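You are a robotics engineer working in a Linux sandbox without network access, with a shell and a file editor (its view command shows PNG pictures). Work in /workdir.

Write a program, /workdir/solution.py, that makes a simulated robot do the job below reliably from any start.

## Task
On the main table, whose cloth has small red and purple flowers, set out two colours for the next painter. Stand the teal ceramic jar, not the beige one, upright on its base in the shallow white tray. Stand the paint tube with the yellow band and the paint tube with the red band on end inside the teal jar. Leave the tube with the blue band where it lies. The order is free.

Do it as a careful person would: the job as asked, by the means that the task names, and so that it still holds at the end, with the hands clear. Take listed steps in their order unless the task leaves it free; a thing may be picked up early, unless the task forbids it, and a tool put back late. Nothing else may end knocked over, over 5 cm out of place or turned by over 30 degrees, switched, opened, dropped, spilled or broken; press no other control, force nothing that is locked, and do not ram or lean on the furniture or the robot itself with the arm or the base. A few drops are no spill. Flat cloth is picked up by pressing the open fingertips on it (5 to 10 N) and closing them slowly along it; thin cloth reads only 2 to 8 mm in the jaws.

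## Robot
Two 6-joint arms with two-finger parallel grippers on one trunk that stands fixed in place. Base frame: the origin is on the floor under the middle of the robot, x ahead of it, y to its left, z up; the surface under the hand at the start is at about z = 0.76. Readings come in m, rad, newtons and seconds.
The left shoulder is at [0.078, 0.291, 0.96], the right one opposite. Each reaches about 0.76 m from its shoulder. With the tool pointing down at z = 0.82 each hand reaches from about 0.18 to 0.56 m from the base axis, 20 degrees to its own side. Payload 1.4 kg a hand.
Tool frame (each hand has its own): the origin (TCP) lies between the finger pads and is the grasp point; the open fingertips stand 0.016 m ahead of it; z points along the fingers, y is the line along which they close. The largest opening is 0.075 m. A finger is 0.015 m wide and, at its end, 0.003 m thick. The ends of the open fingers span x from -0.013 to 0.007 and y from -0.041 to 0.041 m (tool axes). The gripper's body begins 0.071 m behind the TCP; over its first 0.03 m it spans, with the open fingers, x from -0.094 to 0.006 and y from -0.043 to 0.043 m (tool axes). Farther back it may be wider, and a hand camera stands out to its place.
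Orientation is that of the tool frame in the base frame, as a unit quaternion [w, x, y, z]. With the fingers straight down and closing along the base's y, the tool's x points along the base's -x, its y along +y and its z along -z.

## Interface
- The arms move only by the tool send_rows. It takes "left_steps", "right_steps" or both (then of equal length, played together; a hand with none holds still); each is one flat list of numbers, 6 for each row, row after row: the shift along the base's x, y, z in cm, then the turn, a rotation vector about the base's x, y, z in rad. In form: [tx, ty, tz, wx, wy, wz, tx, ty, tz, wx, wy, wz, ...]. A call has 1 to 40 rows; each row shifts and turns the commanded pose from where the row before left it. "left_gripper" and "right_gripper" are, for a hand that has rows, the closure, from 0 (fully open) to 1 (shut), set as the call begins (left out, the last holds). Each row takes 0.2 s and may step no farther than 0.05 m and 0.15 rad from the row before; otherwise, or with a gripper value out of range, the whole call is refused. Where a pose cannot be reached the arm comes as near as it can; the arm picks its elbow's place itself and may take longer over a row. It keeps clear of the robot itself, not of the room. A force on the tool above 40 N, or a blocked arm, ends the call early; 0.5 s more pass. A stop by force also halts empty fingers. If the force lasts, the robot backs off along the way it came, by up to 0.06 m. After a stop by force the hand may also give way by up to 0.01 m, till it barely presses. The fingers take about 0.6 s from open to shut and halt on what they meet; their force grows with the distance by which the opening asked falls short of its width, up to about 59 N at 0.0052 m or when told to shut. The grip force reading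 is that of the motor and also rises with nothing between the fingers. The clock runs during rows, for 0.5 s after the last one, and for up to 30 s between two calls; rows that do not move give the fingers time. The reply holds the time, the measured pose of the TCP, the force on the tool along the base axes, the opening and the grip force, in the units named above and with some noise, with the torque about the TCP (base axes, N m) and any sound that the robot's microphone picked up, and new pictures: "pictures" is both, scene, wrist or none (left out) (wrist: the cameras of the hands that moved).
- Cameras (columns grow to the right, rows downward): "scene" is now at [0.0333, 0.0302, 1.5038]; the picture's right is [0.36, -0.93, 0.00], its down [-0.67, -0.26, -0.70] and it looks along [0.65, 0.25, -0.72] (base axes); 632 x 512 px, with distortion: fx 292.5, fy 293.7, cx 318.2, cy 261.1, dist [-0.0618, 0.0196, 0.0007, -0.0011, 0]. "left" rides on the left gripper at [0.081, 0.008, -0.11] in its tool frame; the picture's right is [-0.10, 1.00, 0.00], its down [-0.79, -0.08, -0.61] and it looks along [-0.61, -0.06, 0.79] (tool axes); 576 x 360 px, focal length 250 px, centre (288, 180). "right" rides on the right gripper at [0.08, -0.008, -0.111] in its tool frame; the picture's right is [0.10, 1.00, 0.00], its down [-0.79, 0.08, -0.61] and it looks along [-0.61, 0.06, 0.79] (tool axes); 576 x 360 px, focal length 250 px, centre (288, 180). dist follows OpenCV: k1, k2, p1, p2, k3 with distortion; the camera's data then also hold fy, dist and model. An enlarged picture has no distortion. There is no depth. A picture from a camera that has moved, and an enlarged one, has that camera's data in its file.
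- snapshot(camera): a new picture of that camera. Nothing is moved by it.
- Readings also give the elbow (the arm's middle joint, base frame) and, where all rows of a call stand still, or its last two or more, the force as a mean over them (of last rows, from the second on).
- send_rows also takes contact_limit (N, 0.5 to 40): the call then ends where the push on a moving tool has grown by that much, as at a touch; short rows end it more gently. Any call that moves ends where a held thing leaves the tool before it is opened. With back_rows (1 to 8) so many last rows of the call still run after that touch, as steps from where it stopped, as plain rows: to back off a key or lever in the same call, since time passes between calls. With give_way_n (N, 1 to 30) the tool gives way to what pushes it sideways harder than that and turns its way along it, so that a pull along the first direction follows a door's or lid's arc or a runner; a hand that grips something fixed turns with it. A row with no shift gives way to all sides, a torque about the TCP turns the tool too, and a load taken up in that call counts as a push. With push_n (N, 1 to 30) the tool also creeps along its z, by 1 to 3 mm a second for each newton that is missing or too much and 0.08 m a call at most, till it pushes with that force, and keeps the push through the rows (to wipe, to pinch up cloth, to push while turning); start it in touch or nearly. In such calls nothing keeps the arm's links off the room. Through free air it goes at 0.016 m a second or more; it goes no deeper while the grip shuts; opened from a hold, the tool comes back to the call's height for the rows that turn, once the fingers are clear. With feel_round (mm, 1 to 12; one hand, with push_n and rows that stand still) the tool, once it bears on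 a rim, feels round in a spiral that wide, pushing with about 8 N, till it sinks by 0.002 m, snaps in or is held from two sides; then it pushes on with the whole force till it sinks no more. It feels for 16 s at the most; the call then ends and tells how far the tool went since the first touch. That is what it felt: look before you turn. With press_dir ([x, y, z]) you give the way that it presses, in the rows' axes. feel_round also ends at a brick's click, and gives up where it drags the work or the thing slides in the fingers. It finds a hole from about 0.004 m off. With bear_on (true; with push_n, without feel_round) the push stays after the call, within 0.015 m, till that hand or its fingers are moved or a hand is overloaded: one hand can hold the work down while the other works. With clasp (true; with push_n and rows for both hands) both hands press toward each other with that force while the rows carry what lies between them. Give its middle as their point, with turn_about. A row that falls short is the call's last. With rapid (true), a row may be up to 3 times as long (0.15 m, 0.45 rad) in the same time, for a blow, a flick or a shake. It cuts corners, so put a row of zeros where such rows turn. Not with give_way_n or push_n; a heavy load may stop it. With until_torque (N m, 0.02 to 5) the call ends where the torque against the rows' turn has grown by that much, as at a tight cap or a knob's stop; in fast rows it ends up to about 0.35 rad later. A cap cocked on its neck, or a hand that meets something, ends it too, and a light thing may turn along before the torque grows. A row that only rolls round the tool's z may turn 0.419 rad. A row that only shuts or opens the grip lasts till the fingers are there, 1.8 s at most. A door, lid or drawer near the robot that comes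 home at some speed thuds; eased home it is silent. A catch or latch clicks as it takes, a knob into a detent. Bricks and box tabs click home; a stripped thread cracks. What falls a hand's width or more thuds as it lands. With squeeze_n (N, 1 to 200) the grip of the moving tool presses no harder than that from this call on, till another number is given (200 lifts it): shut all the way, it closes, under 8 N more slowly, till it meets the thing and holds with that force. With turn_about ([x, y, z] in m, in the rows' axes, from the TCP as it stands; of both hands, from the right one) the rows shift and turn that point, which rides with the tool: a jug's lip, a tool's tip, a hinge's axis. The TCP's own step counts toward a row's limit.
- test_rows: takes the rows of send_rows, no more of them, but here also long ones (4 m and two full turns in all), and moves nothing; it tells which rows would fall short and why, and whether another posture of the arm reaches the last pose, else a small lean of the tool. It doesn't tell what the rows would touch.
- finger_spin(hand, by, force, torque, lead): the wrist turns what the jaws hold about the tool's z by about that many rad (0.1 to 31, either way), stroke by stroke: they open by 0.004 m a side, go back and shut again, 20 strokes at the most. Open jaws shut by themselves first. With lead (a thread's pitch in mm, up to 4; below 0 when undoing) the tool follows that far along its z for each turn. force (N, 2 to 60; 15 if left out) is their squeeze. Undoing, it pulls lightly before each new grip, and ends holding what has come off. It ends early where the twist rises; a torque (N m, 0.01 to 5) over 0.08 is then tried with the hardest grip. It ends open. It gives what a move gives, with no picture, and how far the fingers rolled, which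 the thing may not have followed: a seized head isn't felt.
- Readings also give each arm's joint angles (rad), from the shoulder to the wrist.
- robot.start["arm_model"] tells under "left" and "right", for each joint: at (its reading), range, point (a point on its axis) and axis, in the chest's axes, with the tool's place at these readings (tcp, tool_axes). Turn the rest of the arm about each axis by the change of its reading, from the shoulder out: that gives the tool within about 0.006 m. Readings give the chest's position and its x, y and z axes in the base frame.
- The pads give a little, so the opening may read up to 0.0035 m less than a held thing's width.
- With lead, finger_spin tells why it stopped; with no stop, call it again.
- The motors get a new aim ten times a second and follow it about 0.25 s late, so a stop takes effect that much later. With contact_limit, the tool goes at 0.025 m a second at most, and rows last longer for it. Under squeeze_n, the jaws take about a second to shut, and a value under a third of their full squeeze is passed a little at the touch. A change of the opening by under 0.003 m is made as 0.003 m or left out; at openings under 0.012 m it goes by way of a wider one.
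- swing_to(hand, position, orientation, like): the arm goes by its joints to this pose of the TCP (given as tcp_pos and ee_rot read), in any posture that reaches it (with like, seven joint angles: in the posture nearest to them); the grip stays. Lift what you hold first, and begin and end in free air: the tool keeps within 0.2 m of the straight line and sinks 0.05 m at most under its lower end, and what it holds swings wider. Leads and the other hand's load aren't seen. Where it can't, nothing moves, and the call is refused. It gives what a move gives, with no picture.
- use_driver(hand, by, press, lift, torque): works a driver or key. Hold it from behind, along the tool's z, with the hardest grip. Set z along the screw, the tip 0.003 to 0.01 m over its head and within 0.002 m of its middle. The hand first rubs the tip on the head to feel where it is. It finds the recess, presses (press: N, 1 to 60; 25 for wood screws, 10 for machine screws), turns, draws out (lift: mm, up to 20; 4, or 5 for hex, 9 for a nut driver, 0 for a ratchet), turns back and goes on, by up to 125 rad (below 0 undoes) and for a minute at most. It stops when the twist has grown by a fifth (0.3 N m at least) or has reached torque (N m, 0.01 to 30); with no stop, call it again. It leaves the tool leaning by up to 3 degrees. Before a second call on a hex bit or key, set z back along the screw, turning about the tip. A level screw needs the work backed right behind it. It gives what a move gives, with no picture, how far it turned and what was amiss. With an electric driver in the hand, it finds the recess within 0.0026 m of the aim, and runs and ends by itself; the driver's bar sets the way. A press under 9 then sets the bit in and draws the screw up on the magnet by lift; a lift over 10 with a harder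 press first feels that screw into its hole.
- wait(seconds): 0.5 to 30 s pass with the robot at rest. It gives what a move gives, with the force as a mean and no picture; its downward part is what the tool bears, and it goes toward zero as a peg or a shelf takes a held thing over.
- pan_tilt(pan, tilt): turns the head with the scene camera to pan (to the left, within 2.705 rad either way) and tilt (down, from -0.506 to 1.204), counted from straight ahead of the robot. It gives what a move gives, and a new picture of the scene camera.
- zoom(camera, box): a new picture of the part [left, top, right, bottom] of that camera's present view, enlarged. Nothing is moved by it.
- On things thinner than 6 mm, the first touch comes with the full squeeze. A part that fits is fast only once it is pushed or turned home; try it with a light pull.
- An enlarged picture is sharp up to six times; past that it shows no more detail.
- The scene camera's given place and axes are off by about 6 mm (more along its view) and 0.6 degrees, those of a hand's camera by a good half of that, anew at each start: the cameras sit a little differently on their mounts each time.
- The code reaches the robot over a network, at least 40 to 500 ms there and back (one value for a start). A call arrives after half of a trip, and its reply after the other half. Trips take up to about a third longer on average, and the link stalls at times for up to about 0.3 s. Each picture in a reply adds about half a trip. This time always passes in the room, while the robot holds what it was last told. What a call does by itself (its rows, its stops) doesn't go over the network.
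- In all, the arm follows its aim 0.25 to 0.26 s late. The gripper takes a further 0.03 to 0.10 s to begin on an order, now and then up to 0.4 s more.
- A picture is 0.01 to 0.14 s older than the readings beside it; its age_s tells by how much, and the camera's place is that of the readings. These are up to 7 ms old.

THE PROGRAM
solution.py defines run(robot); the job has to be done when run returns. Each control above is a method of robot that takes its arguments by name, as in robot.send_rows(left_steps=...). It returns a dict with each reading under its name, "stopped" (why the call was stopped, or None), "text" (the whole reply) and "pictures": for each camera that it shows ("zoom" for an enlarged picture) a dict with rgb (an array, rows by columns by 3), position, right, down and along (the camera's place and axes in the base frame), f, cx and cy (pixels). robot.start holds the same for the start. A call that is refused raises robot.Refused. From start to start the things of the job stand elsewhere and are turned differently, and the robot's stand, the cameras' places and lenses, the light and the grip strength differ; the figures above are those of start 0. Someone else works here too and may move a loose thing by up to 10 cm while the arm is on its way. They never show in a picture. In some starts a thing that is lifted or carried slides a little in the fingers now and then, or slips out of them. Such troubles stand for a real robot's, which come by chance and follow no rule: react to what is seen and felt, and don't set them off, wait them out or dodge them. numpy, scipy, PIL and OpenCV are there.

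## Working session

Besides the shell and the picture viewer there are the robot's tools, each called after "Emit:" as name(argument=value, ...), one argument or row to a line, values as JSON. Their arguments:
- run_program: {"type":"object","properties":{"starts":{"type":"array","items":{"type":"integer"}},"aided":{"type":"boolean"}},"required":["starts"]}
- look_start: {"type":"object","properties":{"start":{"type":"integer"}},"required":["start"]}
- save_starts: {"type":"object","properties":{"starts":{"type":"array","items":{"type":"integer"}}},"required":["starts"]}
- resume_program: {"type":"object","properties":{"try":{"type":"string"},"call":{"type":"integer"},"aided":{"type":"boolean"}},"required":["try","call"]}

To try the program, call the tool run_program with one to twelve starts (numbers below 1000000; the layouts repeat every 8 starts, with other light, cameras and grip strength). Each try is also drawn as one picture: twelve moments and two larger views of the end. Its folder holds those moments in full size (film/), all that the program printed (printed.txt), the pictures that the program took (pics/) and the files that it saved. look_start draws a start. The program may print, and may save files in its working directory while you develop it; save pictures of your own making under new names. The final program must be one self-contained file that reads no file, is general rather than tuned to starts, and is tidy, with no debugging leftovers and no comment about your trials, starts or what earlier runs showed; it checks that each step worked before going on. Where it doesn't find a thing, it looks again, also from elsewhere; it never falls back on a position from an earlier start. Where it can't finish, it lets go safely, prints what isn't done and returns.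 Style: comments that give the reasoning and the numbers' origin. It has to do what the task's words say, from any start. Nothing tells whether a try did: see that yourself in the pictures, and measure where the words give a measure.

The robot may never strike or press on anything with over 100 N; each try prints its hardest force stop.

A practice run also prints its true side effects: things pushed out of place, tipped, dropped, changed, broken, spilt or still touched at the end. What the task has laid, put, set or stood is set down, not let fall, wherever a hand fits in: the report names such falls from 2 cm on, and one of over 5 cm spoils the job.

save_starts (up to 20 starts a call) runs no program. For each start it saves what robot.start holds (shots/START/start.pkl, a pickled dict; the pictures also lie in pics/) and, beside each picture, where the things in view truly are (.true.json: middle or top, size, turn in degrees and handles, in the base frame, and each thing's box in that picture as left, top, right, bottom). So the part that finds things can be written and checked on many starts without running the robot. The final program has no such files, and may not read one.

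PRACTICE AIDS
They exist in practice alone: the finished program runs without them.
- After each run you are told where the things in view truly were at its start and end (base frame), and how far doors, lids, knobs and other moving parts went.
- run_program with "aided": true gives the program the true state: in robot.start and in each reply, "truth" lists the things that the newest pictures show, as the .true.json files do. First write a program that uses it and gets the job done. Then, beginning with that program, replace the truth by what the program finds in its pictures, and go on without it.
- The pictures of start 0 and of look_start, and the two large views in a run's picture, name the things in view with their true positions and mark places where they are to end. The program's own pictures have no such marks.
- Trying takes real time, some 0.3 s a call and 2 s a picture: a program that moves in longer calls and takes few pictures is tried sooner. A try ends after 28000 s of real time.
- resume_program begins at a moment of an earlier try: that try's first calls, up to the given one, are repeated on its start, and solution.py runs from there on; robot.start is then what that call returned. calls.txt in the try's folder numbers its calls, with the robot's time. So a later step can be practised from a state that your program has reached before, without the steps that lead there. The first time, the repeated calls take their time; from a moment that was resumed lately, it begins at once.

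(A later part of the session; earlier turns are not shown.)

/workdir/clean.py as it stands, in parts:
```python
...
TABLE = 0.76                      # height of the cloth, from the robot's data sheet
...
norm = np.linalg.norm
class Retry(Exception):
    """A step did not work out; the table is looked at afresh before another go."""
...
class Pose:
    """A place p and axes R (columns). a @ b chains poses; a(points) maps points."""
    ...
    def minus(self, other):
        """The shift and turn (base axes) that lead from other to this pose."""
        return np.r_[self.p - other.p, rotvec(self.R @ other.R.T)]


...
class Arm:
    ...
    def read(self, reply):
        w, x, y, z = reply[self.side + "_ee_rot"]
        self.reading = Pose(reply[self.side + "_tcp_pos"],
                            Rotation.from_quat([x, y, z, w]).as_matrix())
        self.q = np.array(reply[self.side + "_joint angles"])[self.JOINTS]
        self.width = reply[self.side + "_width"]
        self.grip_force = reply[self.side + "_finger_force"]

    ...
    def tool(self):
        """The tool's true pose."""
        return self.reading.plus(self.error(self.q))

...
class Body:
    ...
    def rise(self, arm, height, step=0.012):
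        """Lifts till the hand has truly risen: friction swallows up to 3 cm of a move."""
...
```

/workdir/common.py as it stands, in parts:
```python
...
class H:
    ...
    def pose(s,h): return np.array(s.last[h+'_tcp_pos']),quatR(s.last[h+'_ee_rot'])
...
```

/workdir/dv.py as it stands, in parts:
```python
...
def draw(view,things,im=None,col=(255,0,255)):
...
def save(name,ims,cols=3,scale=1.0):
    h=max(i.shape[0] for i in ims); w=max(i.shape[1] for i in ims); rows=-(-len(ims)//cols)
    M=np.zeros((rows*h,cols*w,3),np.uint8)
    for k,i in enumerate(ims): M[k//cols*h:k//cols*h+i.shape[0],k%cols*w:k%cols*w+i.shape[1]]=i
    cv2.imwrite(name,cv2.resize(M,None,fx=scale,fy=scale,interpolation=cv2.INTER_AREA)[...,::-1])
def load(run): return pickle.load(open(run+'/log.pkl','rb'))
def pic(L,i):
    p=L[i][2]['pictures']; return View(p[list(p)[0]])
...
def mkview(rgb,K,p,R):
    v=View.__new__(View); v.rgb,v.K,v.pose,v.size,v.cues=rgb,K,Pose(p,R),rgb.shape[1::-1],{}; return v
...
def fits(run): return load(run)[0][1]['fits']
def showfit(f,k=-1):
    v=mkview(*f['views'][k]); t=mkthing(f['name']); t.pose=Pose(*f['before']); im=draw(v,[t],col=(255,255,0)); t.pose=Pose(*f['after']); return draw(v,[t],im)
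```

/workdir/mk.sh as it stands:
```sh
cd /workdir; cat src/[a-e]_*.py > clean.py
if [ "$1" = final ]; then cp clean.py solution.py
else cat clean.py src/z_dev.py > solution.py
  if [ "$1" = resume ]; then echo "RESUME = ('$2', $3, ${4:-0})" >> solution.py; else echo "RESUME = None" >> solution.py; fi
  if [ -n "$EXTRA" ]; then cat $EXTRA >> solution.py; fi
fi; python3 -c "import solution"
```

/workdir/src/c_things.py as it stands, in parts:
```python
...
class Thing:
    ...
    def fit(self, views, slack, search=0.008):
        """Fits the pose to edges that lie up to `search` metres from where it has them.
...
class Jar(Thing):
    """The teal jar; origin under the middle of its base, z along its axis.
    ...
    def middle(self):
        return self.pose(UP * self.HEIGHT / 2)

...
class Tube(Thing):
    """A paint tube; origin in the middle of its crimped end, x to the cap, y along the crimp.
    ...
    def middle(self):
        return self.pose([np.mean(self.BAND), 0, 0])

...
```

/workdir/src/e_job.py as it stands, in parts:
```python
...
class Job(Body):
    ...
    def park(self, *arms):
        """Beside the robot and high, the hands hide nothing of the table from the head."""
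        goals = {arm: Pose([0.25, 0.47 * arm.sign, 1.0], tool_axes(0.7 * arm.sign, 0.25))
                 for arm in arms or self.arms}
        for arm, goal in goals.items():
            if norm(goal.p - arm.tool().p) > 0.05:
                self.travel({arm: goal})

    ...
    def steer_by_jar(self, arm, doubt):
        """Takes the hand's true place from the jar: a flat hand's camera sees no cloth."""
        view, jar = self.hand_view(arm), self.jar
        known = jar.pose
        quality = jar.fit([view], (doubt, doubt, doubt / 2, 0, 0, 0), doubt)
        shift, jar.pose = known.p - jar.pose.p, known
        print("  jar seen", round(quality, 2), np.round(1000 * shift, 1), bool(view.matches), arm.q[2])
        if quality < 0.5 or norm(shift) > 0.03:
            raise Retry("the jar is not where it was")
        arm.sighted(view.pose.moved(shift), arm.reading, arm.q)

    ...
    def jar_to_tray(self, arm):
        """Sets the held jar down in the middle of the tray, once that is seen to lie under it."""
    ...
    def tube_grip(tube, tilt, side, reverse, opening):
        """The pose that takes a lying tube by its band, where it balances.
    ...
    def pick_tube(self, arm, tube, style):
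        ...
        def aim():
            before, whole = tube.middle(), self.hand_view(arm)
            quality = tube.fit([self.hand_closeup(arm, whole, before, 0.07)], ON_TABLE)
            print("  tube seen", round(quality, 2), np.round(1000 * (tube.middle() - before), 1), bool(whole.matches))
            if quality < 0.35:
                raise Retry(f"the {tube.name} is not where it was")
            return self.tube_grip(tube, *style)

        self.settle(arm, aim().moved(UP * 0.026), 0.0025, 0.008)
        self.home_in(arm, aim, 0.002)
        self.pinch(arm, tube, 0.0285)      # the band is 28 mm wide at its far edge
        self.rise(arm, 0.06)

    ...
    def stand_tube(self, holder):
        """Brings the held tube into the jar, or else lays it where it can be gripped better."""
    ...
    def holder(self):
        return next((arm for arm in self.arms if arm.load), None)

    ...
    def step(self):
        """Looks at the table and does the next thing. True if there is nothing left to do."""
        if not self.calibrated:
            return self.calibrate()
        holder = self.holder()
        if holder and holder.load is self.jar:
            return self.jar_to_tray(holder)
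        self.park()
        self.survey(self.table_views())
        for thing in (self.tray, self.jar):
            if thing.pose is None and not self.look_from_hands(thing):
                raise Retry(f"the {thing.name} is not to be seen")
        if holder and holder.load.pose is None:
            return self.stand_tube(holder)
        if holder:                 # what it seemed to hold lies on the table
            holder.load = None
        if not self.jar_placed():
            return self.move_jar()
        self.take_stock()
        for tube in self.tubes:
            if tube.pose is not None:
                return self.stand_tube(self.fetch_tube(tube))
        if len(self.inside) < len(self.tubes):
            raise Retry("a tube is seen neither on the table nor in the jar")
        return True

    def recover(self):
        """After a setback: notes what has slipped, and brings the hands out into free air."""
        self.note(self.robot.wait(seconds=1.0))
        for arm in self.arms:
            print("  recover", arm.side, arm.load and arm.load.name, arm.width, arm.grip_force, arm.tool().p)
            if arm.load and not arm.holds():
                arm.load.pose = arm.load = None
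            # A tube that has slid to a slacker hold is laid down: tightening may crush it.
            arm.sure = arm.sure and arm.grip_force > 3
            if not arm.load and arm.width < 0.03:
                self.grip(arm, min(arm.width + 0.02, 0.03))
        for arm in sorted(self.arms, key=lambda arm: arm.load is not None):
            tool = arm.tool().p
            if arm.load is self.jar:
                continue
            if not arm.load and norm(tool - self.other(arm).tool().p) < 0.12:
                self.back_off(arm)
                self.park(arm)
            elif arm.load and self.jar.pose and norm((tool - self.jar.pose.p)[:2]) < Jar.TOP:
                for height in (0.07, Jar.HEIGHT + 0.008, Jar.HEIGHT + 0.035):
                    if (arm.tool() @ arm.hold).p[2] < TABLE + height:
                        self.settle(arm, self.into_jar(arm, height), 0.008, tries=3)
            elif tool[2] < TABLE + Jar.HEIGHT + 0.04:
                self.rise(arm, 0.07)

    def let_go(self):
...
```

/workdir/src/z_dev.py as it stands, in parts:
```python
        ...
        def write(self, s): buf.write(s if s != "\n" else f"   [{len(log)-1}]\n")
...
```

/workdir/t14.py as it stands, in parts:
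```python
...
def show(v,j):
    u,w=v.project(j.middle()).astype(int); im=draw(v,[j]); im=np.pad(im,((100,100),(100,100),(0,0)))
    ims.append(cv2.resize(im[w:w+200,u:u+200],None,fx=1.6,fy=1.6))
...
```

View /workdir/m.png

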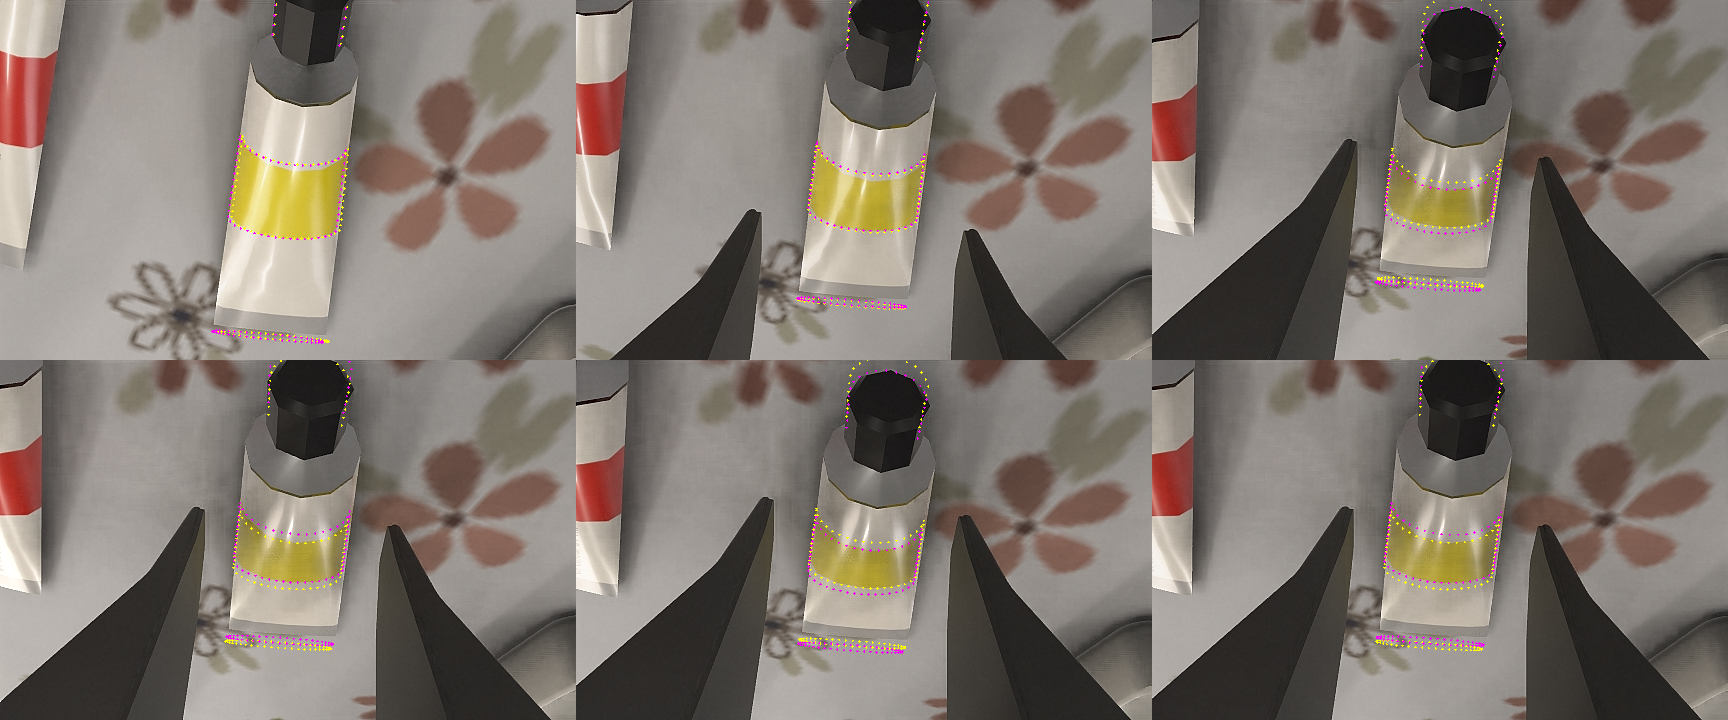

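```bash
cd /workdir; python3 - <<'E'
p='src/e_job.py'; s=open(p).read()
def sub(a,b):
    global s
    assert s.count(a)==1,(s.count(a),a)
    s=s.replace(a,b)
sub('''                raise Retry(f"the {tube.name} is not where it was")
            return self.tube_grip(tube, *style)
''','''                raise Retry(f"the {tube.name} is not where it was")
            # Along the tube 4 mm do not matter, and close views disagree by nearly as much.
            slide = (tube.middle() - before) @ tube.pose.R[:, 0]
            if abs(slide) < 0.004 and whole.matches:
                tube.pose = tube.pose @ Pose([-slide, 0, 0])
            return self.tube_grip(tube, *style)
''')
sub('''                jar.pose = known
                raise Retry("the jar is not where it was")
''','''                jar.pose, arm.sure = known, False      # the tube is laid down for a new look
                raise Retry("the jar is not where it was")
''')
sub('''        if holder and holder.load is self.jar:
            return self.jar_to_tray(holder)
        self.park()
''','''        if holder:
            return self.jar_to_tray(holder) if holder.load is self.jar else self.stand_tube(holder)
        self.park()
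''')
sub('''        if holder and holder.load.pose is None:
            return self.stand_tube(holder)
        if holder:                 # what it seemed to hold lies on the table
            holder.load = None
''','')
sub('''            elif arm.load and self.jar.pose and norm(''','''            elif arm.load and norm(''')
sub('''            elif tool[2] < TABLE + Jar.HEIGHT + 0.04:
                self.rise(arm, 0.07)
''','''            elif tool[2] < TABLE + (0.06 if arm.load else Jar.HEIGHT + 0.04):
                self.rise(arm, 0.04 if arm.load else 0.07)
''')
open(p,'w').write(s)
E
bash mk.sh
```

```text
(no output)
```

Emit:
run_program(
  starts=[23,24,25,26,27,28,29,30],
)

```text
start 23: the program ran to its end; ended at 399 s after 247 calls; force stops 0; side effects: none; picture: runs/078_start23/film.png
truly, at the start (base frame, m): brush jar middle [0.78, 0.16, 0.825], turned 90.0 degrees; white paint tray top [0.58, 0.16, 0.763], turned 90.0 degrees; lemon yellow paint tube middle [0.518, -0.05, 0.771], turned -174.0 degrees; brush jar top [0.78, 0.16, 0.764], turned 90.0 degrees; cadmium red paint tube middle [0.518, -0.1, 0.771], turned 178.0 degrees; ultramarine paint tube middle [0.518, -0.15, 0.771], turned 170.0 degrees; paint tray middle [0.58, 0.16, 0.772], turned 90.0 degrees; drawing pencil middle [0.52, -0.34, 0.764], turned 110.0 degrees
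truly, at the end (base frame, m): brush jar middle [0.587, 0.159, 0.829], turned 77.0 degrees; white paint tray top [0.58, 0.16, 0.763], turned 90.0 degrees; lemon yellow paint tube middle [0.599, 0.169, 0.815], turned 64.0 degrees; brush jar top [0.587, 0.159, 0.768], turned 77.0 degrees; cadmium red paint tube middle [0.591, 0.154, 0.818], turned 73.0 degrees; drawing pencil middle [0.52, -0.34, 0.764], turned 110.0 degrees; paper sign middle [0.54, -0.64, 0.76], its own corners [[0.658, -0.501, 0.76], [0.448, -0.483, 0.76], [0.422, -0.779, 0.76], [0.632, -0.797, 0.76]], 100% lying open
Done: the teal jar stands in the tray, with both tubes in it.   [247]

start 24: the program ran to its end; ended at 601 s after 391 calls; force stops 0; side effects: none; picture: runs/078_start24/film.png
truly, at the start (base frame, m): brush jar middle [0.78, 0.16, 0.825], turned 90.0 degrees; white paint tray top [0.58, 0.16, 0.763], turned 90.0 degrees; lemon yellow paint tube middle [0.518, -0.05, 0.771], turned -174.0 degrees; brush jar top [0.78, 0.16, 0.764], turned 90.0 degrees; cadmium red paint tube middle [0.518, -0.1, 0.771], turned 178.0 degrees; paint tray middle [0.58, 0.16, 0.772], turned 90.0 degrees; ultramarine paint tube middle [0.518, -0.15, 0.771], turned 170.0 degrees; drawing pencil middle [0.52, -0.34, 0.764], turned 110.0 degrees
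truly, at the end (base frame, m): brush jar middle [0.578, 0.163, 0.829], turned 89.0 degrees; white paint tray top [0.578, 0.161, 0.763], turned 90.0 degrees; lemon yellow paint tube middle [0.595, 0.169, 0.816], turned 27.0 degrees; brush jar top [0.578, 0.163, 0.768], turned 89.0 degrees; cadmium red paint tube middle [0.579, 0.152, 0.819], turned 74.0 degrees; drawing pencil middle [0.52, -0.34, 0.764], turned 110.0 degrees; paper sign middle [0.54, -0.64, 0.76], its own corners [[0.658, -0.501, 0.76], [0.448, -0.483, 0.76], [0.422, -0.779, 0.76], [0.632, -0.797, 0.76]], 100% lying open
Setback: the jar is not where it was   [25]
Setback: the jar is not where it was   [248]
Setback: the red tube is not as it should be in the fingers   [297]
Done: the teal jar stands in the tray, with both tubes in it.   [391]

start 25: the program ran to its end; ended at 551 s after 285 calls; force stops 0; side effects: none; picture: runs/078_start25/film.png
truly, at the start (base frame, m): brush jar middle [0.78, 0.21, 0.825], turned 90.0 degrees; white paint tray top [0.58, 0.21, 0.763], turned 90.0 degrees; lemon yellow paint tube middle [0.518, 0.0, 0.771], turned -174.0 degrees; brush jar top [0.78, 0.21, 0.764], turned 90.0 degrees; cadmium red paint tube middle [0.518, -0.05, 0.771], turned 178.0 degrees; ultramarine paint tube middle [0.518, -0.099, 0.771], turned 170.0 degrees; paint tray middle [0.58, 0.21, 0.772], turned 90.0 degrees; drawing pencil middle [0.52, -0.29, 0.764], turned 110.0 degrees
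truly, at the end (base frame, m): brush jar middle [0.581, 0.211, 0.829], turned 85.0 degrees; white paint tray top [0.58, 0.21, 0.763], turned 90.0 degrees; lemon yellow paint tube middle [0.582, 0.22, 0.811], turned 97.0 degrees; brush jar top [0.581, 0.211, 0.768], turned 85.0 degrees; cadmium red paint tube middle [0.594, 0.208, 0.819], turned 42.0 degrees; paper sign middle [0.54, -0.59, 0.76], its own corners [[0.658, -0.451, 0.76], [0.449, -0.433, 0.76], [0.423, -0.729, 0.76], [0.632, -0.747, 0.76]], 100% lying open; drawing pencil middle [0.52, -0.29, 0.764], turned 110.0 degrees
Done: the teal jar stands in the tray, with both tubes in it.   [285]

start 26: the program ran to its end; ended at 434 s after 283 calls; force stops 0; side effects: none; picture: runs/078_start26/film.png
truly, at the start (base frame, m): brush jar middle [0.78, 0.16, 0.825], turned 90.0 degrees; white paint tray top [0.58, 0.16, 0.763], turned 90.0 degrees; lemon yellow paint tube middle [0.518, -0.05, 0.771], turned -174.0 degrees; cadmium red paint tube middle [0.518, -0.1, 0.771], turned 178.0 degrees; ultramarine paint tube middle [0.518, -0.149, 0.771], turned 170.0 degrees; paint tray middle [0.58, 0.16, 0.772], turned 90.0 degrees; drawing pencil middle [0.52, -0.34, 0.764], turned 110.0 degrees
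truly, at the end (base frame, m): brush jar middle [0.586, 0.16, 0.829], turned 90.0 degrees; white paint tray top [0.58, 0.16, 0.763], turned 90.0 degrees; lemon yellow paint tube middle [0.592, 0.172, 0.814], turned 83.0 degrees; cadmium red paint tube middle [0.587, 0.156, 0.818], turned 83.0 degrees; drawing pencil middle [0.52, -0.34, 0.764], turned 110.0 degrees; paper sign middle [0.54, -0.64, 0.76], its own corners [[0.658, -0.501, 0.76], [0.449, -0.483, 0.76], [0.423, -0.779, 0.76], [0.632, -0.797, 0.76]], 100% lying open
Done: the teal jar stands in the tray, with both tubes in it.   [283]

start 27: the program ran to its end; ended at 366 s after 246 calls; force stops 0; side effects: none; picture: runs/078_start27/film.png
truly, at the start (base frame, m): brush jar middle [0.78, 0.16, 0.825], turned 90.0 degrees; white paint tray top [0.58, 0.16, 0.763], turned 90.0 degrees; lemon yellow paint tube middle [0.518, -0.05, 0.771], turned -174.0 degrees; brush jar top [0.78, 0.16, 0.764], turned 90.0 degrees; cadmium red paint tube middle [0.518, -0.1, 0.771], turned 178.0 degrees; ultramarine paint tube middle [0.518, -0.15, 0.771], turned 170.0 degrees; paint tray middle [0.58, 0.16, 0.772], turned 90.0 degrees; drawing pencil middle [0.52, -0.34, 0.764], turned 110.0 degrees; silk flower sprig middle [0.72, -0.05, 0.78], turned 100.0 degrees
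truly, at the end (base frame, m): brush jar middle [0.593, 0.16, 0.829], turned 92.0 degrees; white paint tray top [0.58, 0.16, 0.763], turned 90.0 degrees; lemon yellow paint tube middle [0.592, 0.171, 0.812], turned 86.0 degrees; cadmium red paint tube middle [0.593, 0.155, 0.817], turned 84.0 degrees; drawing pencil middle [0.52, -0.34, 0.764], turned 110.0 degrees; paper sign middle [0.54, -0.64, 0.76], its own corners [[0.658, -0.501, 0.76], [0.448, -0.483, 0.76], [0.422, -0.779, 0.76], [0.632, -0.797, 0.76]], 100% lying open
Done: the teal jar stands in the tray, with both tubes in it.   [246]

start 28: the program ran to its end; ended at 475 s after 270 calls; force stops 0; side effects: none; picture: runs/078_start28/film.png
truly, at the start (base frame, m): brush jar middle [0.78, 0.16, 0.825], turned 90.0 degrees; white paint tray top [0.58, 0.16, 0.763], turned 90.0 degrees; lemon yellow paint tube middle [0.518, -0.05, 0.771], turned -174.0 degrees; brush jar top [0.78, 0.16, 0.764], turned 90.0 degrees; cadmium red paint tube middle [0.518, -0.1, 0.771], turned 178.0 degrees; ultramarine paint tube middle [0.518, -0.149, 0.771], turned 170.0 degrees; paint tray middle [0.58, 0.16, 0.772], turned 90.0 degrees; drawing pencil middle [0.52, -0.34, 0.764], turned 110.0 degrees
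truly, at the end (base frame, m): brush jar middle [0.582, 0.159, 0.829], turned 78.0 degrees; white paint tray top [0.58, 0.16, 0.763], turned 90.0 degrees; lemon yellow paint tube middle [0.587, 0.168, 0.812], turned 38.0 degrees; brush jar top [0.582, 0.159, 0.768], turned 78.0 degrees; cadmium red paint tube middle [0.596, 0.149, 0.82], turned 22.0 degrees; drawing pencil middle [0.52, -0.34, 0.764], turned 110.0 degrees; paper sign middle [0.54, -0.64, 0.76], its own corners [[0.658, -0.501, 0.76], [0.449, -0.483, 0.76], [0.423, -0.779, 0.76], [0.632, -0.797, 0.76]], 100% lying open
Done: the teal jar stands in the tray, with both tubes in it.   [270]

start 29: the program ran to its end; ended at 394 s after 258 calls; force stops 0; side effects: none; picture: runs/078_start29/film.png
truly, at the start (base frame, m): brush jar middle [0.78, 0.21, 0.825], turned 90.0 degrees; white paint tray top [0.58, 0.21, 0.763], turned 90.0 degrees; lemon yellow paint tube middle [0.518, 0.0, 0.771], turned -174.0 degrees; brush jar top [0.78, 0.21, 0.764], turned 90.0 degrees; cadmium red paint tube middle [0.518, -0.05, 0.771], turned 178.0 degrees; ultramarine paint tube middle [0.518, -0.1, 0.771], turned 170.0 degrees; paint tray middle [0.58, 0.21, 0.772], turned 90.0 degrees; drawing pencil middle [0.52, -0.29, 0.764], turned 110.0 degrees
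truly, at the end (base frame, m): brush jar middle [0.589, 0.208, 0.829], turned 87.0 degrees; white paint tray top [0.58, 0.21, 0.763], turned 90.0 degrees; lemon yellow paint tube middle [0.59, 0.217, 0.811], turned 100.0 degrees; brush jar top [0.589, 0.208, 0.768], turned 87.0 degrees; cadmium red paint tube middle [0.603, 0.204, 0.819], turned 46.0 degrees; drawing pencil middle [0.52, -0.29, 0.764], turned 110.0 degrees; paper sign middle [0.54, -0.59, 0.76], its own corners [[0.658, -0.451, 0.76], [0.448, -0.433, 0.76], [0.422, -0.729, 0.76], [0.632, -0.747, 0.76]], 100% lying open
Done: the teal jar stands in the tray, with both tubes in it.   [258]

start 30: the program ran to its end; ended at 470 s after 256 calls; force stops 0; side effects: none; picture: runs/078_start30/film.png
truly, at the start (base frame, m): brush jar middle [0.78, 0.16, 0.825], turned 90.0 degrees; white paint tray top [0.58, 0.16, 0.763], turned 90.0 degrees; lemon yellow paint tube middle [0.518, -0.05, 0.771], turned -174.0 degrees; brush jar top [0.78, 0.16, 0.764], turned 90.0 degrees; cadmium red paint tube middle [0.518, -0.1, 0.771], turned 178.0 degrees; ultramarine paint tube middle [0.518, -0.149, 0.771], turned 170.0 degrees; paint tray middle [0.58, 0.16, 0.772], turned 90.0 degrees; drawing pencil middle [0.52, -0.34, 0.764], turned 110.0 degrees
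truly, at the end (base frame, m): brush jar middle [0.586, 0.159, 0.829], turned 86.0 degrees; white paint tray top [0.58, 0.16, 0.763], turned 90.0 degrees; lemon yellow paint tube middle [0.587, 0.168, 0.812], turned 87.0 degrees; brush jar top [0.586, 0.159, 0.768], turned 86.0 degrees; cadmium red paint tube middle [0.6, 0.154, 0.819], turned 37.0 degrees; drawing pencil middle [0.52, -0.34, 0.764], turned 110.0 degrees; paper sign middle [0.54, -0.64, 0.76], its own corners [[0.658, -0.501, 0.76], [0.449, -0.483, 0.76], [0.423, -0.779, 0.76], [0.632, -0.797, 0.76]], 100% lying open
Setback: the jar is not where it was   [26]
Done: the teal jar stands in the tray, with both tubes in it.   [256]
```

```bash
cd /workdir; cat > show.sh <<'E'
# show.sh RUN FROM TO
grep -v "route\|hands\|offer" runs/$1/out.txt | sed 's/; the commanded.*one)*//' | awk -v a=$2 -v b=$3 '{n=$NF; gsub(/[][]/,"",n); if (n+0>=a && n+0<=b) print}' | cut -c1-190
E
bash show.sh 078_start24 15 70; echo ...; bash show.sh 078_start24 225 310; echo; bash show.sh 078_start30 15 36
```

```text
  mount left [0.5 3.6 7.9]   [15]
  mount right [ 2.3  3.7 -5.4]   [15]
  survey tea [782. 171. 826.] -45 0.80; whi [583. 169. 772.] 91 0.97; yel [519. -41. 769.] -174 0.96; red [519. -89. 769.] 178 0.99; blu [ 520. -138.  769.] 171 0.96;   [15]
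  scene [0.   0.06] 0.9925 4   [15]
  survey tea [782. 171. 826.] -39 0.79; whi [583. 169. 772.] 90 0.96; yel [519. -40. 769.] -174 0.98; red [519. -89. 769.] 179 0.99; blu [ 520. -138.  769.] 171 0.96;   [21]
  tilt 66 0.0123 0.62 0.0158   [21]
  jar seen 0.91 [-1.7  0.   1.3] True 1.236   [23]
  tilt 65 0.014 0.62 0.0173   [23]
  jar seen 0.25 [-11.4   2.8  -1.2] False 1.255   [25]
Setback: the jar is not where it was   [25]
  recover left None 0.0449 0.0 [0.7282 0.2156 0.9238]   [26]
  recover right None 0.0751 0.1 [ 0.2514 -0.4719  0.9999]   [26]
  survey tea [710. 152. 826.] 9 0.75; whi [583. 169. 772.] 91 0.95; yel [519. -40. 769.] -174 0.99; red [519. -89. 769.] 179 0.99; blu [ 520. -138.  769.] 171 0.96;   [33]
  tilt 50 0.0161 0.8 0.03   [33]
  jar seen 0.94 [-1.   0.7  1.5] True 1.56   [35]
  tilt 50 0.0161 0.8 0.03   [35]
  jar seen 0.81 [ 1.7 -0.2  0.7] True 1.29   [37]
  tilt 50 0.0161 0.8 0.03   [37]
  jar seen 0.79 [ 2.2 -1.4  0.9] True 0.754   [39]
  tilt 50 0.0161 0.8 0.03   [39]
  jar seen 0.96 [ 1.8 -1.   1.3] True 0.857   [42]
  miss [-0.4  1.1  0.6]   [42]
  width 0.0075 58.8   [43]
  held 0.91 [ 2.  0. -1. 26. -4. -0.] 0.0072   [47]
  head 0.78 [-10.  -2.   5.   3. -50.  -0.] [0.6924 0.157  0.8314] [-0.0723 -0.0477  0.9962]   [48]
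  held 0.9 [  2.   0.   0.   3. -14.  -0.] 0.0072   [50]
  head 0.73 [ -2.  -2.   3. -12.  21.   0.] [0.584  0.1638 0.8215] [0.0066 0.0073 1.    ]   [51]
  tray 0.85 [0.5832 0.1693 0.76  ]   [51]
  down [-1. -1. -0. -8.  3.  1.]   [55]
  survey tea [591. 169. 828.] -5 0.65; whi [583. 169. 772.] 90 0.79; yel [519. -40. 769.] -174 0.98; red [519. -89. 769.] 179 0.99; blu [ 520. -138.  769.] 171 0.96;   [63]
  style right [12.  0.] (False, 0.044)   [63]
  tube seen 1.0 [-0.1  0.   0. ] True   [66]
  tube seen 0.96 [ 0.2 -0.   0. ] True   [69]
  off [ 1.1 -0.7 28.3]   [69]
...
  pinch 0.0223 2.9   [227]
  pinch 0.022 4.9   [230]
  in air 0.86 2 [ 6.2 -5.4  4.6] [-5.6 -2.2 -0.1] True 0.022 4.8 0.3   [236]
  in air 0.76 2 [-2.3  0.4 -1.9] [ 1.6  3.2 -0.4] True 0.022 4.5 -0.4   [241]
  jar 0.77 [ 2.5 -1.6  0. ] True   [241]
  miss 0.00243687196746243 0.749   [242]
  in air 0.76 2 [-1.2 -0.2  0.3] [-0.1  0.1 -3.8] True 0.022 4.8 -0.5   [245]
  jar 0.66 [-0.7  1.   0. ] True   [245]
  miss 0.002419482424933897 0.929   [247]
  jar 0.22 [ 4.8 -3.8  0. ] True   [248]
Setback: the jar is not where it was   [248]
  recover left red tube 0.022 4.5 [0.5953 0.1679 0.9296]   [249]
  recover right None 0.0461 0.1 [ 0.2513 -0.4706  0.9994]   [249]
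  lay [ 16. -90.   0.] [0.39 0.04 0.  ]   [252]
  survey tea [582. 173. 828.] 49 0.64; whi [581. 170. 772.] 90 0.80; red [387.  66. 769.] -130 1.00; blu [ 520. -138.  769.] 171 0.96;   [264]
  peek 0.38028169014084506 1   [268]
  style right [12.  0.] (False, 0.044)   [268]
  tube seen 1.0 [ 0.   0.1 -0. ] True   [271]
  tube seen 0.94 [0.2 0.3 0. ] True   [275]
  off [ 1.5 -0.1 25. ]   [275]
  tube seen 0.91 [ 0.4  0.5 -0. ] True   [279]
  off [0.5 0.5 1.8]   [279]
  pinch 0.0281 0.1   [282]
  stopped stopped in row 3 (right hand): the held thing left the tool   [285]
  pinch 0.027 6.0   [285]
  in air 0.81 2 [1.1 0.6 0.9] [-0.5  0.2  0.8] True 0.027 5.3 0.7   [291]
  in air 0.39 4 [  2.9   3.3 -26.8] [13.3  3.6 -2.3] True 0.0261 0.1 2.5   [297]
Setback: the red tube is not as it should be in the fingers   [297]
  recover left None 0.0751 0.1 [0.2498 0.4706 0.9979]   [298]
  recover right red tube 0.0261 0.1 [ 0.3855 -0.0101  0.7993]   [298]
  survey tea [582. 173. 828.] 87 0.64; whi [580. 170. 772.] 90 0.79; red [389.  -9. 769.] 131 0.98; blu [ 520. -138.  769.] 171 0.96;   [305]
  peek 0.352112676056338 1   [309]
  style right [12.  0.] (False, 0.044)   [309]

  mount left [ 2.5 -1.7  3.9]   [15]
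  mount right [ 3.7 -1.5 -5. ]   [15]
  survey tea [781. 157. 826.] 11 0.80; whi [582. 158. 772.] 90 0.96; yel [515. -51. 769.] -174 0.98; red [ 515. -100.  769.] 178 0.99; blu [ 515. -148.  769.] 170 0.96;   [15]
  scene [-0.53  0.55] 0.9925 4   [15]
  survey tea [781. 157. 826.] 9 0.77; whi [582. 158. 772.] 90 0.97; yel [515. -51. 769.] -175 0.99; red [ 515. -100.  769.] 178 0.99; blu [ 515. -148.  769.] 170 0.96;   [21]
  tilt 69 0.0089 0.62 0.0132   [21]
  jar seen 0.97 [-3.   0.3  1.7] True 1.161   [23]
  tilt 69 0.0089 0.62 0.0132   [23]
  jar seen 0.31 [ 85.1 -56.3   1.7] False 1.267   [26]
Setback: the jar is not where it was   [26]
  recover left None 0.045 0.1 [0.7247 0.2035 0.9273]   [27]
  recover right None 0.075 0.1 [ 0.2514 -0.4713  0.9994]   [27]
  survey tea [764. 238. 826.] 4 0.75; whi [582. 158. 772.] 90 0.97; yel [515. -51. 769.] -175 0.98; red [ 515. -100.  769.] 178 0.99; blu [ 515. -148.  769.] 170 0.96;   [34]
  tilt 63 0.0157 0.72 0.0189   [34]
  jar seen 0.8 [-2.1  0.   1.9] True 1.333   [36]
  tilt 63 0.0157 0.72 0.0189   [36]
```

View /workdir/runs/078_start24/film.png

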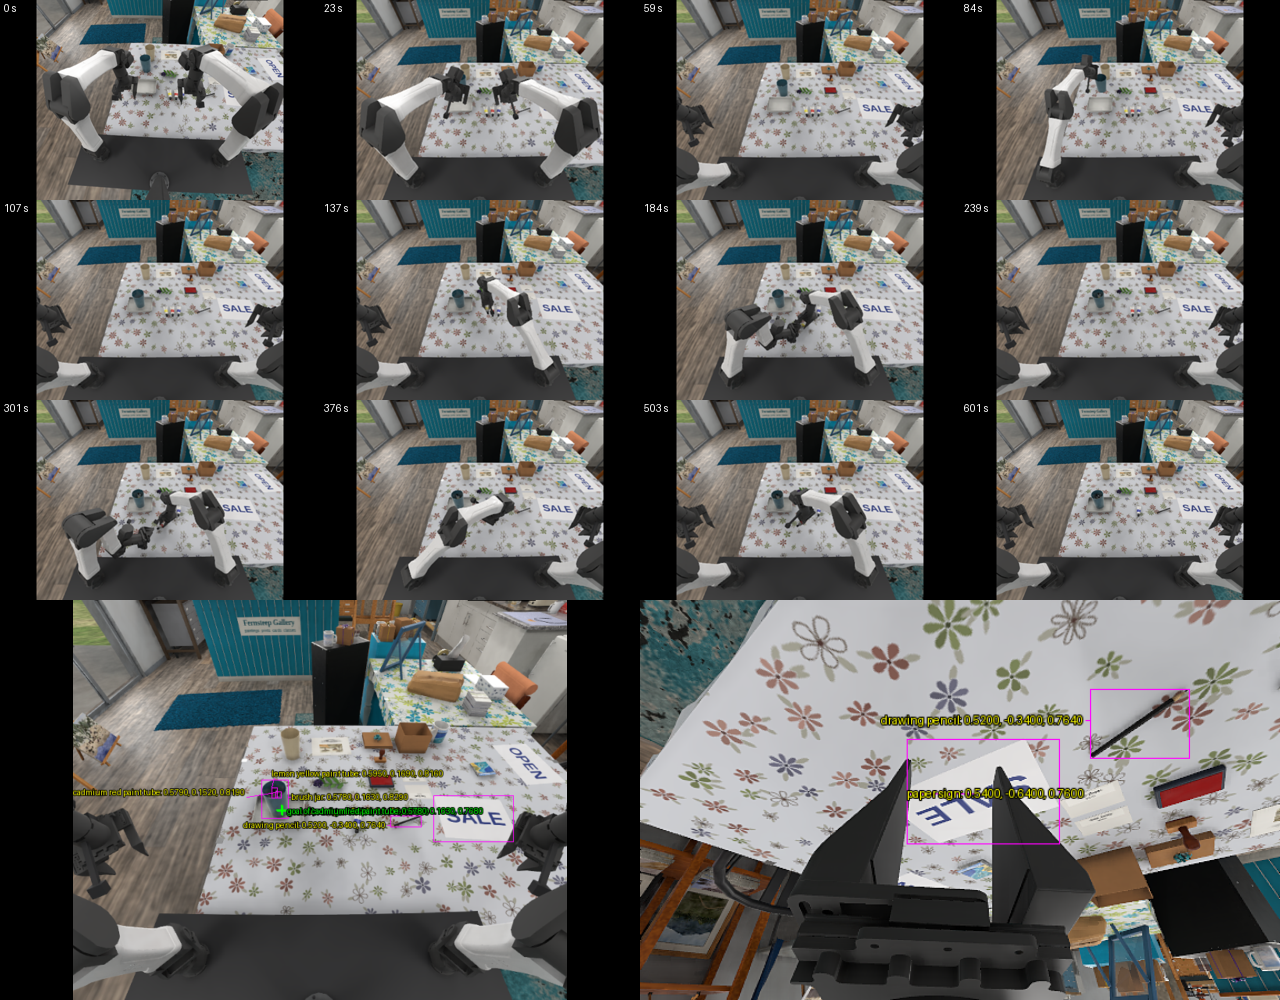

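```bash
cd /workdir; cat > t48.py <<'E'
from dv import *
import sys
L=load('runs/'+sys.argv[1]); a,b=int(sys.argv[2]),int(sys.argv[3]); side=sys.argv[4]; ims=[]
for i in range(a,b+1):
    n,kw,r=L[i]
    if side+'_tcp_pos' in r and n in('send_rows','wait'): print(i,n,len(kw.get(side+'_steps',[]))//6,np.array(r[side+'_tcp_pos']),r[side+'_force'],r[side+'_width'],r[side+'_finger_force'],r['stopped'])
    if n in('snapshot','zoom'): ims.append(pic(L,i).rgb); print(i,n,kw)
if ims: save('m.png',ims[:9],3,0.9)
E
python3 t48.py 078_start24 238 254 left; grep "peek\|  foot \[" runs/078_start24/out.txt | head -8
```

```text
238 send_rows 13 [0.5696 0.1484 1.0336] [-7.2, 0.6, -3.9] 0.022 4.5 None
239 snapshot {'camera': 'left'}
240 zoom {'camera': 'scene', 'box': [205, 175, 311, 260]}
241 zoom {'camera': 'left', 'box': [136, 33, 432, 219]}
242 send_rows 12 [0.5857 0.1518 1.0056] [-7.6, 1.1, -3.7] 0.022 4.8 None
243 snapshot {'camera': 'left'}
244 zoom {'camera': 'scene', 'box': [207, 179, 312, 264]}
245 zoom {'camera': 'left', 'box': [137, 33, 430, 216]}
246 send_rows 15 [0.5939 0.1512 0.9423] [0.9, 0.7, 1.1] 0.0223 5.7 None
247 send_rows 2 [0.5933 0.1513 0.9365] [-0.2, 0.0, 1.5] 0.0226 7.2 None
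248 snapshot {'camera': 'left'}
249 wait 0 [0.5933 0.1513 0.9363] [-0.3, 0.2, 0.6] 0.022 4.5 None
250 send_rows 10 [0.5875 0.1509 0.989 ] [-1.5, -0.2, -2.5] 0.022 4.3 None
251 send_rows 2 [0.5866 0.1508 1.0026] [2.7, 0.0, -0.4] 0.022 4.1 None
252 send_rows 9 [0.5818 0.1511 1.0357] [0.9, 0.2, -1.6] 0.022 3.8 None
253 send_rows 40 [ 0.3908 -0.008   0.9162] [-2.4, 3.9, -0.8] 0.022 3.6 None
254 send_rows 12 [ 0.3573 -0.0134  0.8773] [2.7, -3.4, -0.1] 0.022 4.2 None
  foot [-1.3  0.8  0.3]   [96]
  foot [  9.4 -13.   16. ]   [154]
  peek 0.3732394366197183 1   [165]
  foot [-0.2  0.   3.7]   [195]
  foot [ 1.2 -0.4  1.4]   [200]
  peek 0.38028169014084506 1   [268]
  peek 0.352112676056338 1   [309]
  foot [ 1.3 -1.1  1. ]   [338]
```

View /workdir/m.png

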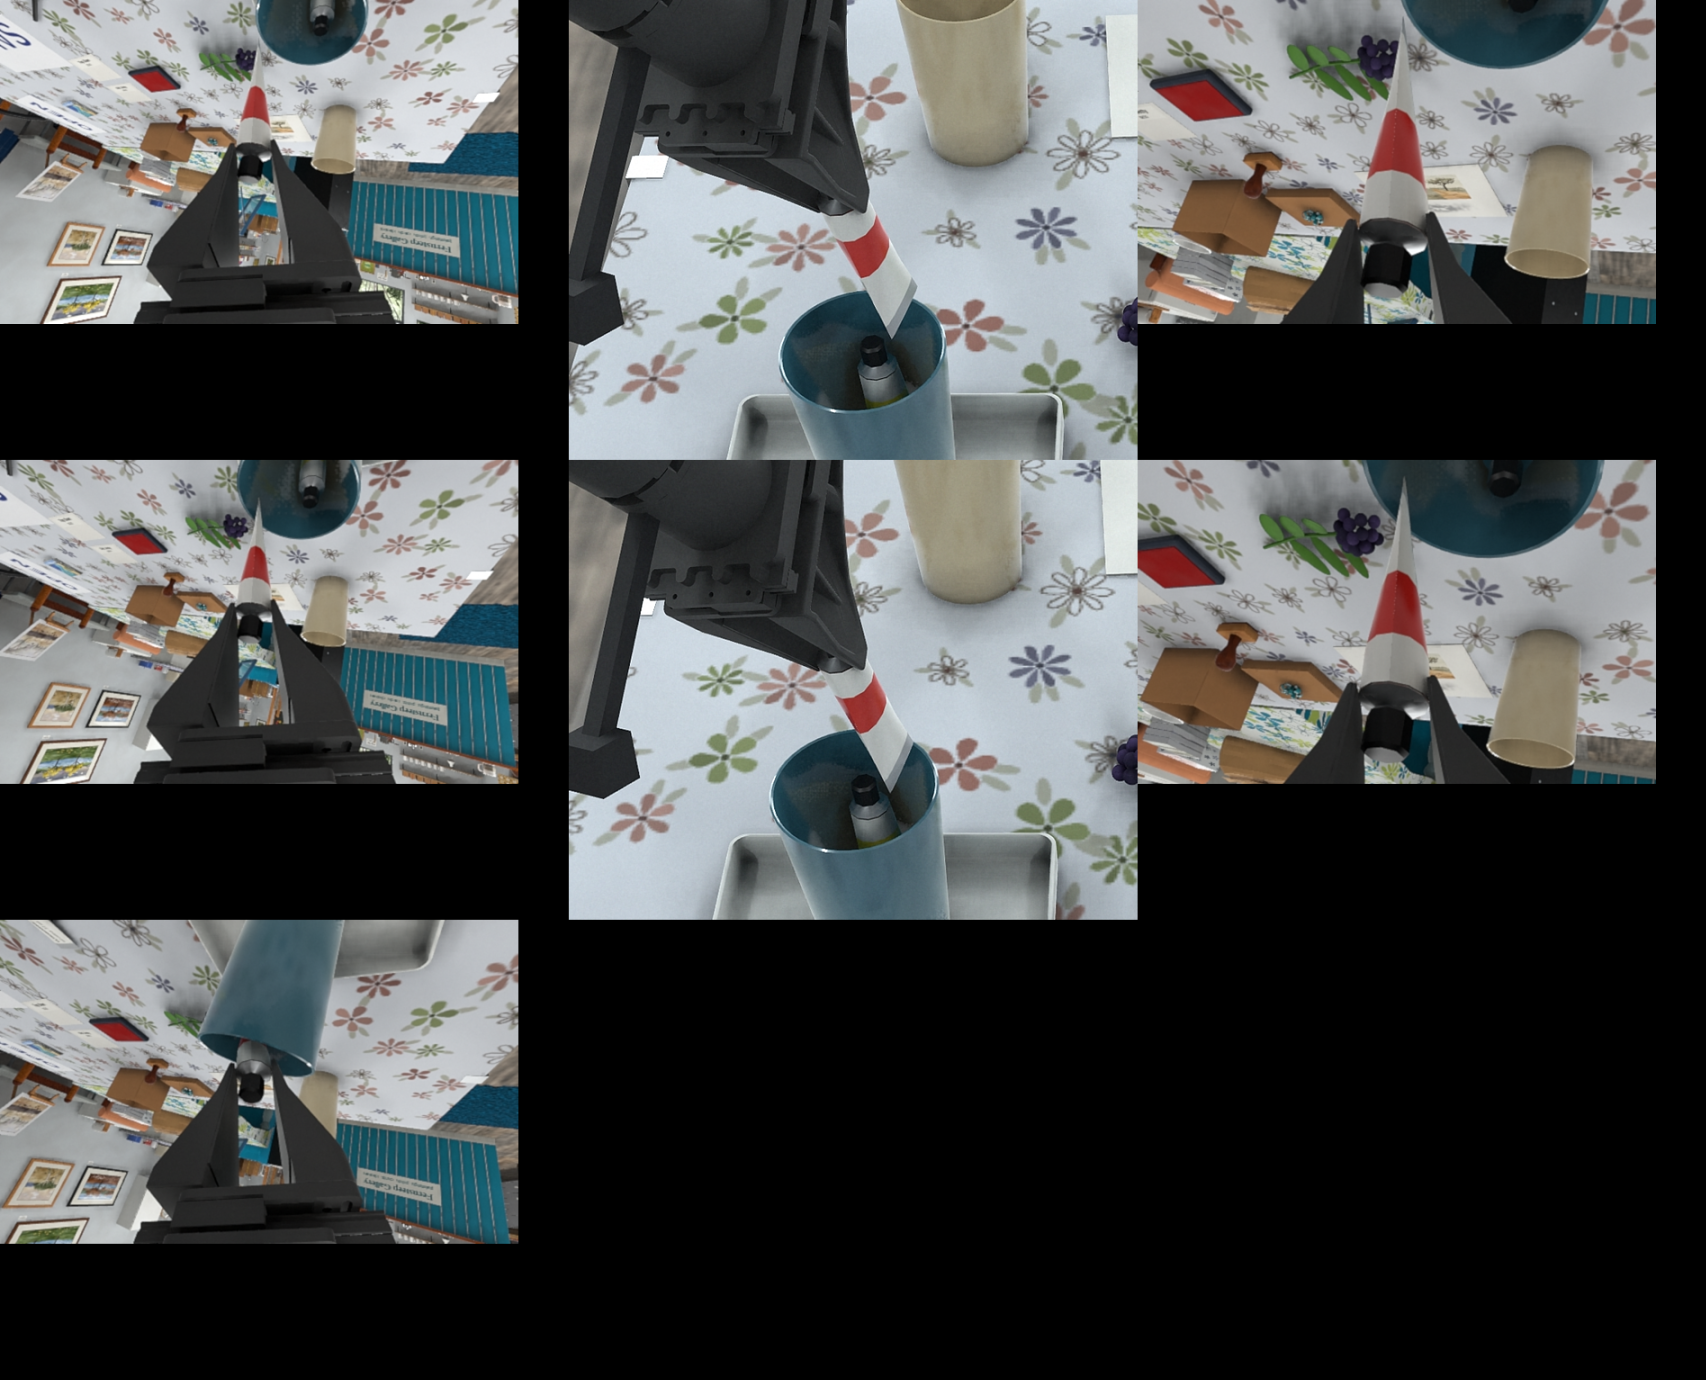

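```bash
cd /workdir; cat > t49.py <<'E'
from dv import *
F=fits('runs/078_start24')
ims=[]
for f in F:
    if f['by']=='count_tubes': ims.append(showfit(f))
    if f['by']=='insert' and f['call'] in(245,248):
        v=mkview(*f['views'][0]); j=Jar(); j.pose=Pose(*f['before']); im=draw(v,[j],col=(255,255,0)); p0=j.pose
        q=j.fit([v],(0.01,0.01,0.003,0.1,0.1,0),0.015); print(f['call'],q,j.pose.minus(p0),j.pose.R[:,2]); ims.append(draw(v,[j],im))
        if f['call']==245: J=Pose(*f['after'])
    if f['by']=='see_held_tube' and f['call']==245:
        T=Pose(*f['after']); ims.append(showfit(f,0))
t=Tube('red'); print('crimp',(T([[0,-0.017,0],[0,0.017,0],[0.084,0,0]])-J.p)*1000,T.R)
save('m.png',ims,3,0.9)
E
python3 t49.py; bash show.sh 078_start24 135 157
```

```text
245 0.9166666666666666 [-0.0061  0.0019  0.0042  0.0023  0.011   0.    ] [ 0.011  -0.0023  0.9999]
248 0.5533980582524272 [ 0.0033 -0.0034 -0.0078  0.1024  0.171  -0.    ] [ 0.1699 -0.1018  0.9802]
crimp [[-15.5761 -20.7283 141.4299]
 [ 16.7877 -30.981  143.291 ]
 [  0.7374 -10.4502 224.9358]] [[ 0.0016  0.9519  0.3065]
 [ 0.1834 -0.3015  0.9356]
 [ 0.983   0.0547 -0.175 ]]
  in air 0.87 2 [ 3.8 -3.1  0.5] [-2.2 -1.1 -2.2] True 0.0223 4.6 -0.2   [135]
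  in air 0.76 2 [-0.6  0.2 -1.4] [0.9 1.7 0.3] True 0.0223 4.7 -0.7   [140]
  jar 0.71 [-0.2 -0.4  0. ] True   [140]
  miss 0.0016705950387165287 0.766   [141]
  in air 0.75 2 [-1.1 -0.1 -0.1] [-0.1  1.1 -0.3] True 0.0223 4.4 -0.5   [144]
  jar 0.59 [-0.   0.1  0. ] True   [144]
  miss 0.0027185686623474358 0.782   [146]
  jar 0.58 [-0.1 -0.1  0. ] True   [147]
  miss 0.0019870571094354893 0.946   [150]
  jar 0.58 [-0.2 -0.4  0. ] True   [151]
  miss 0.0008028043265338032 1.07   [153]
  foot [  9.4 -13.   16. ]   [154]
  hold [-3.1 -0.8 10.7] [-0.421  -0.0384 -0.9063]   [154]
```

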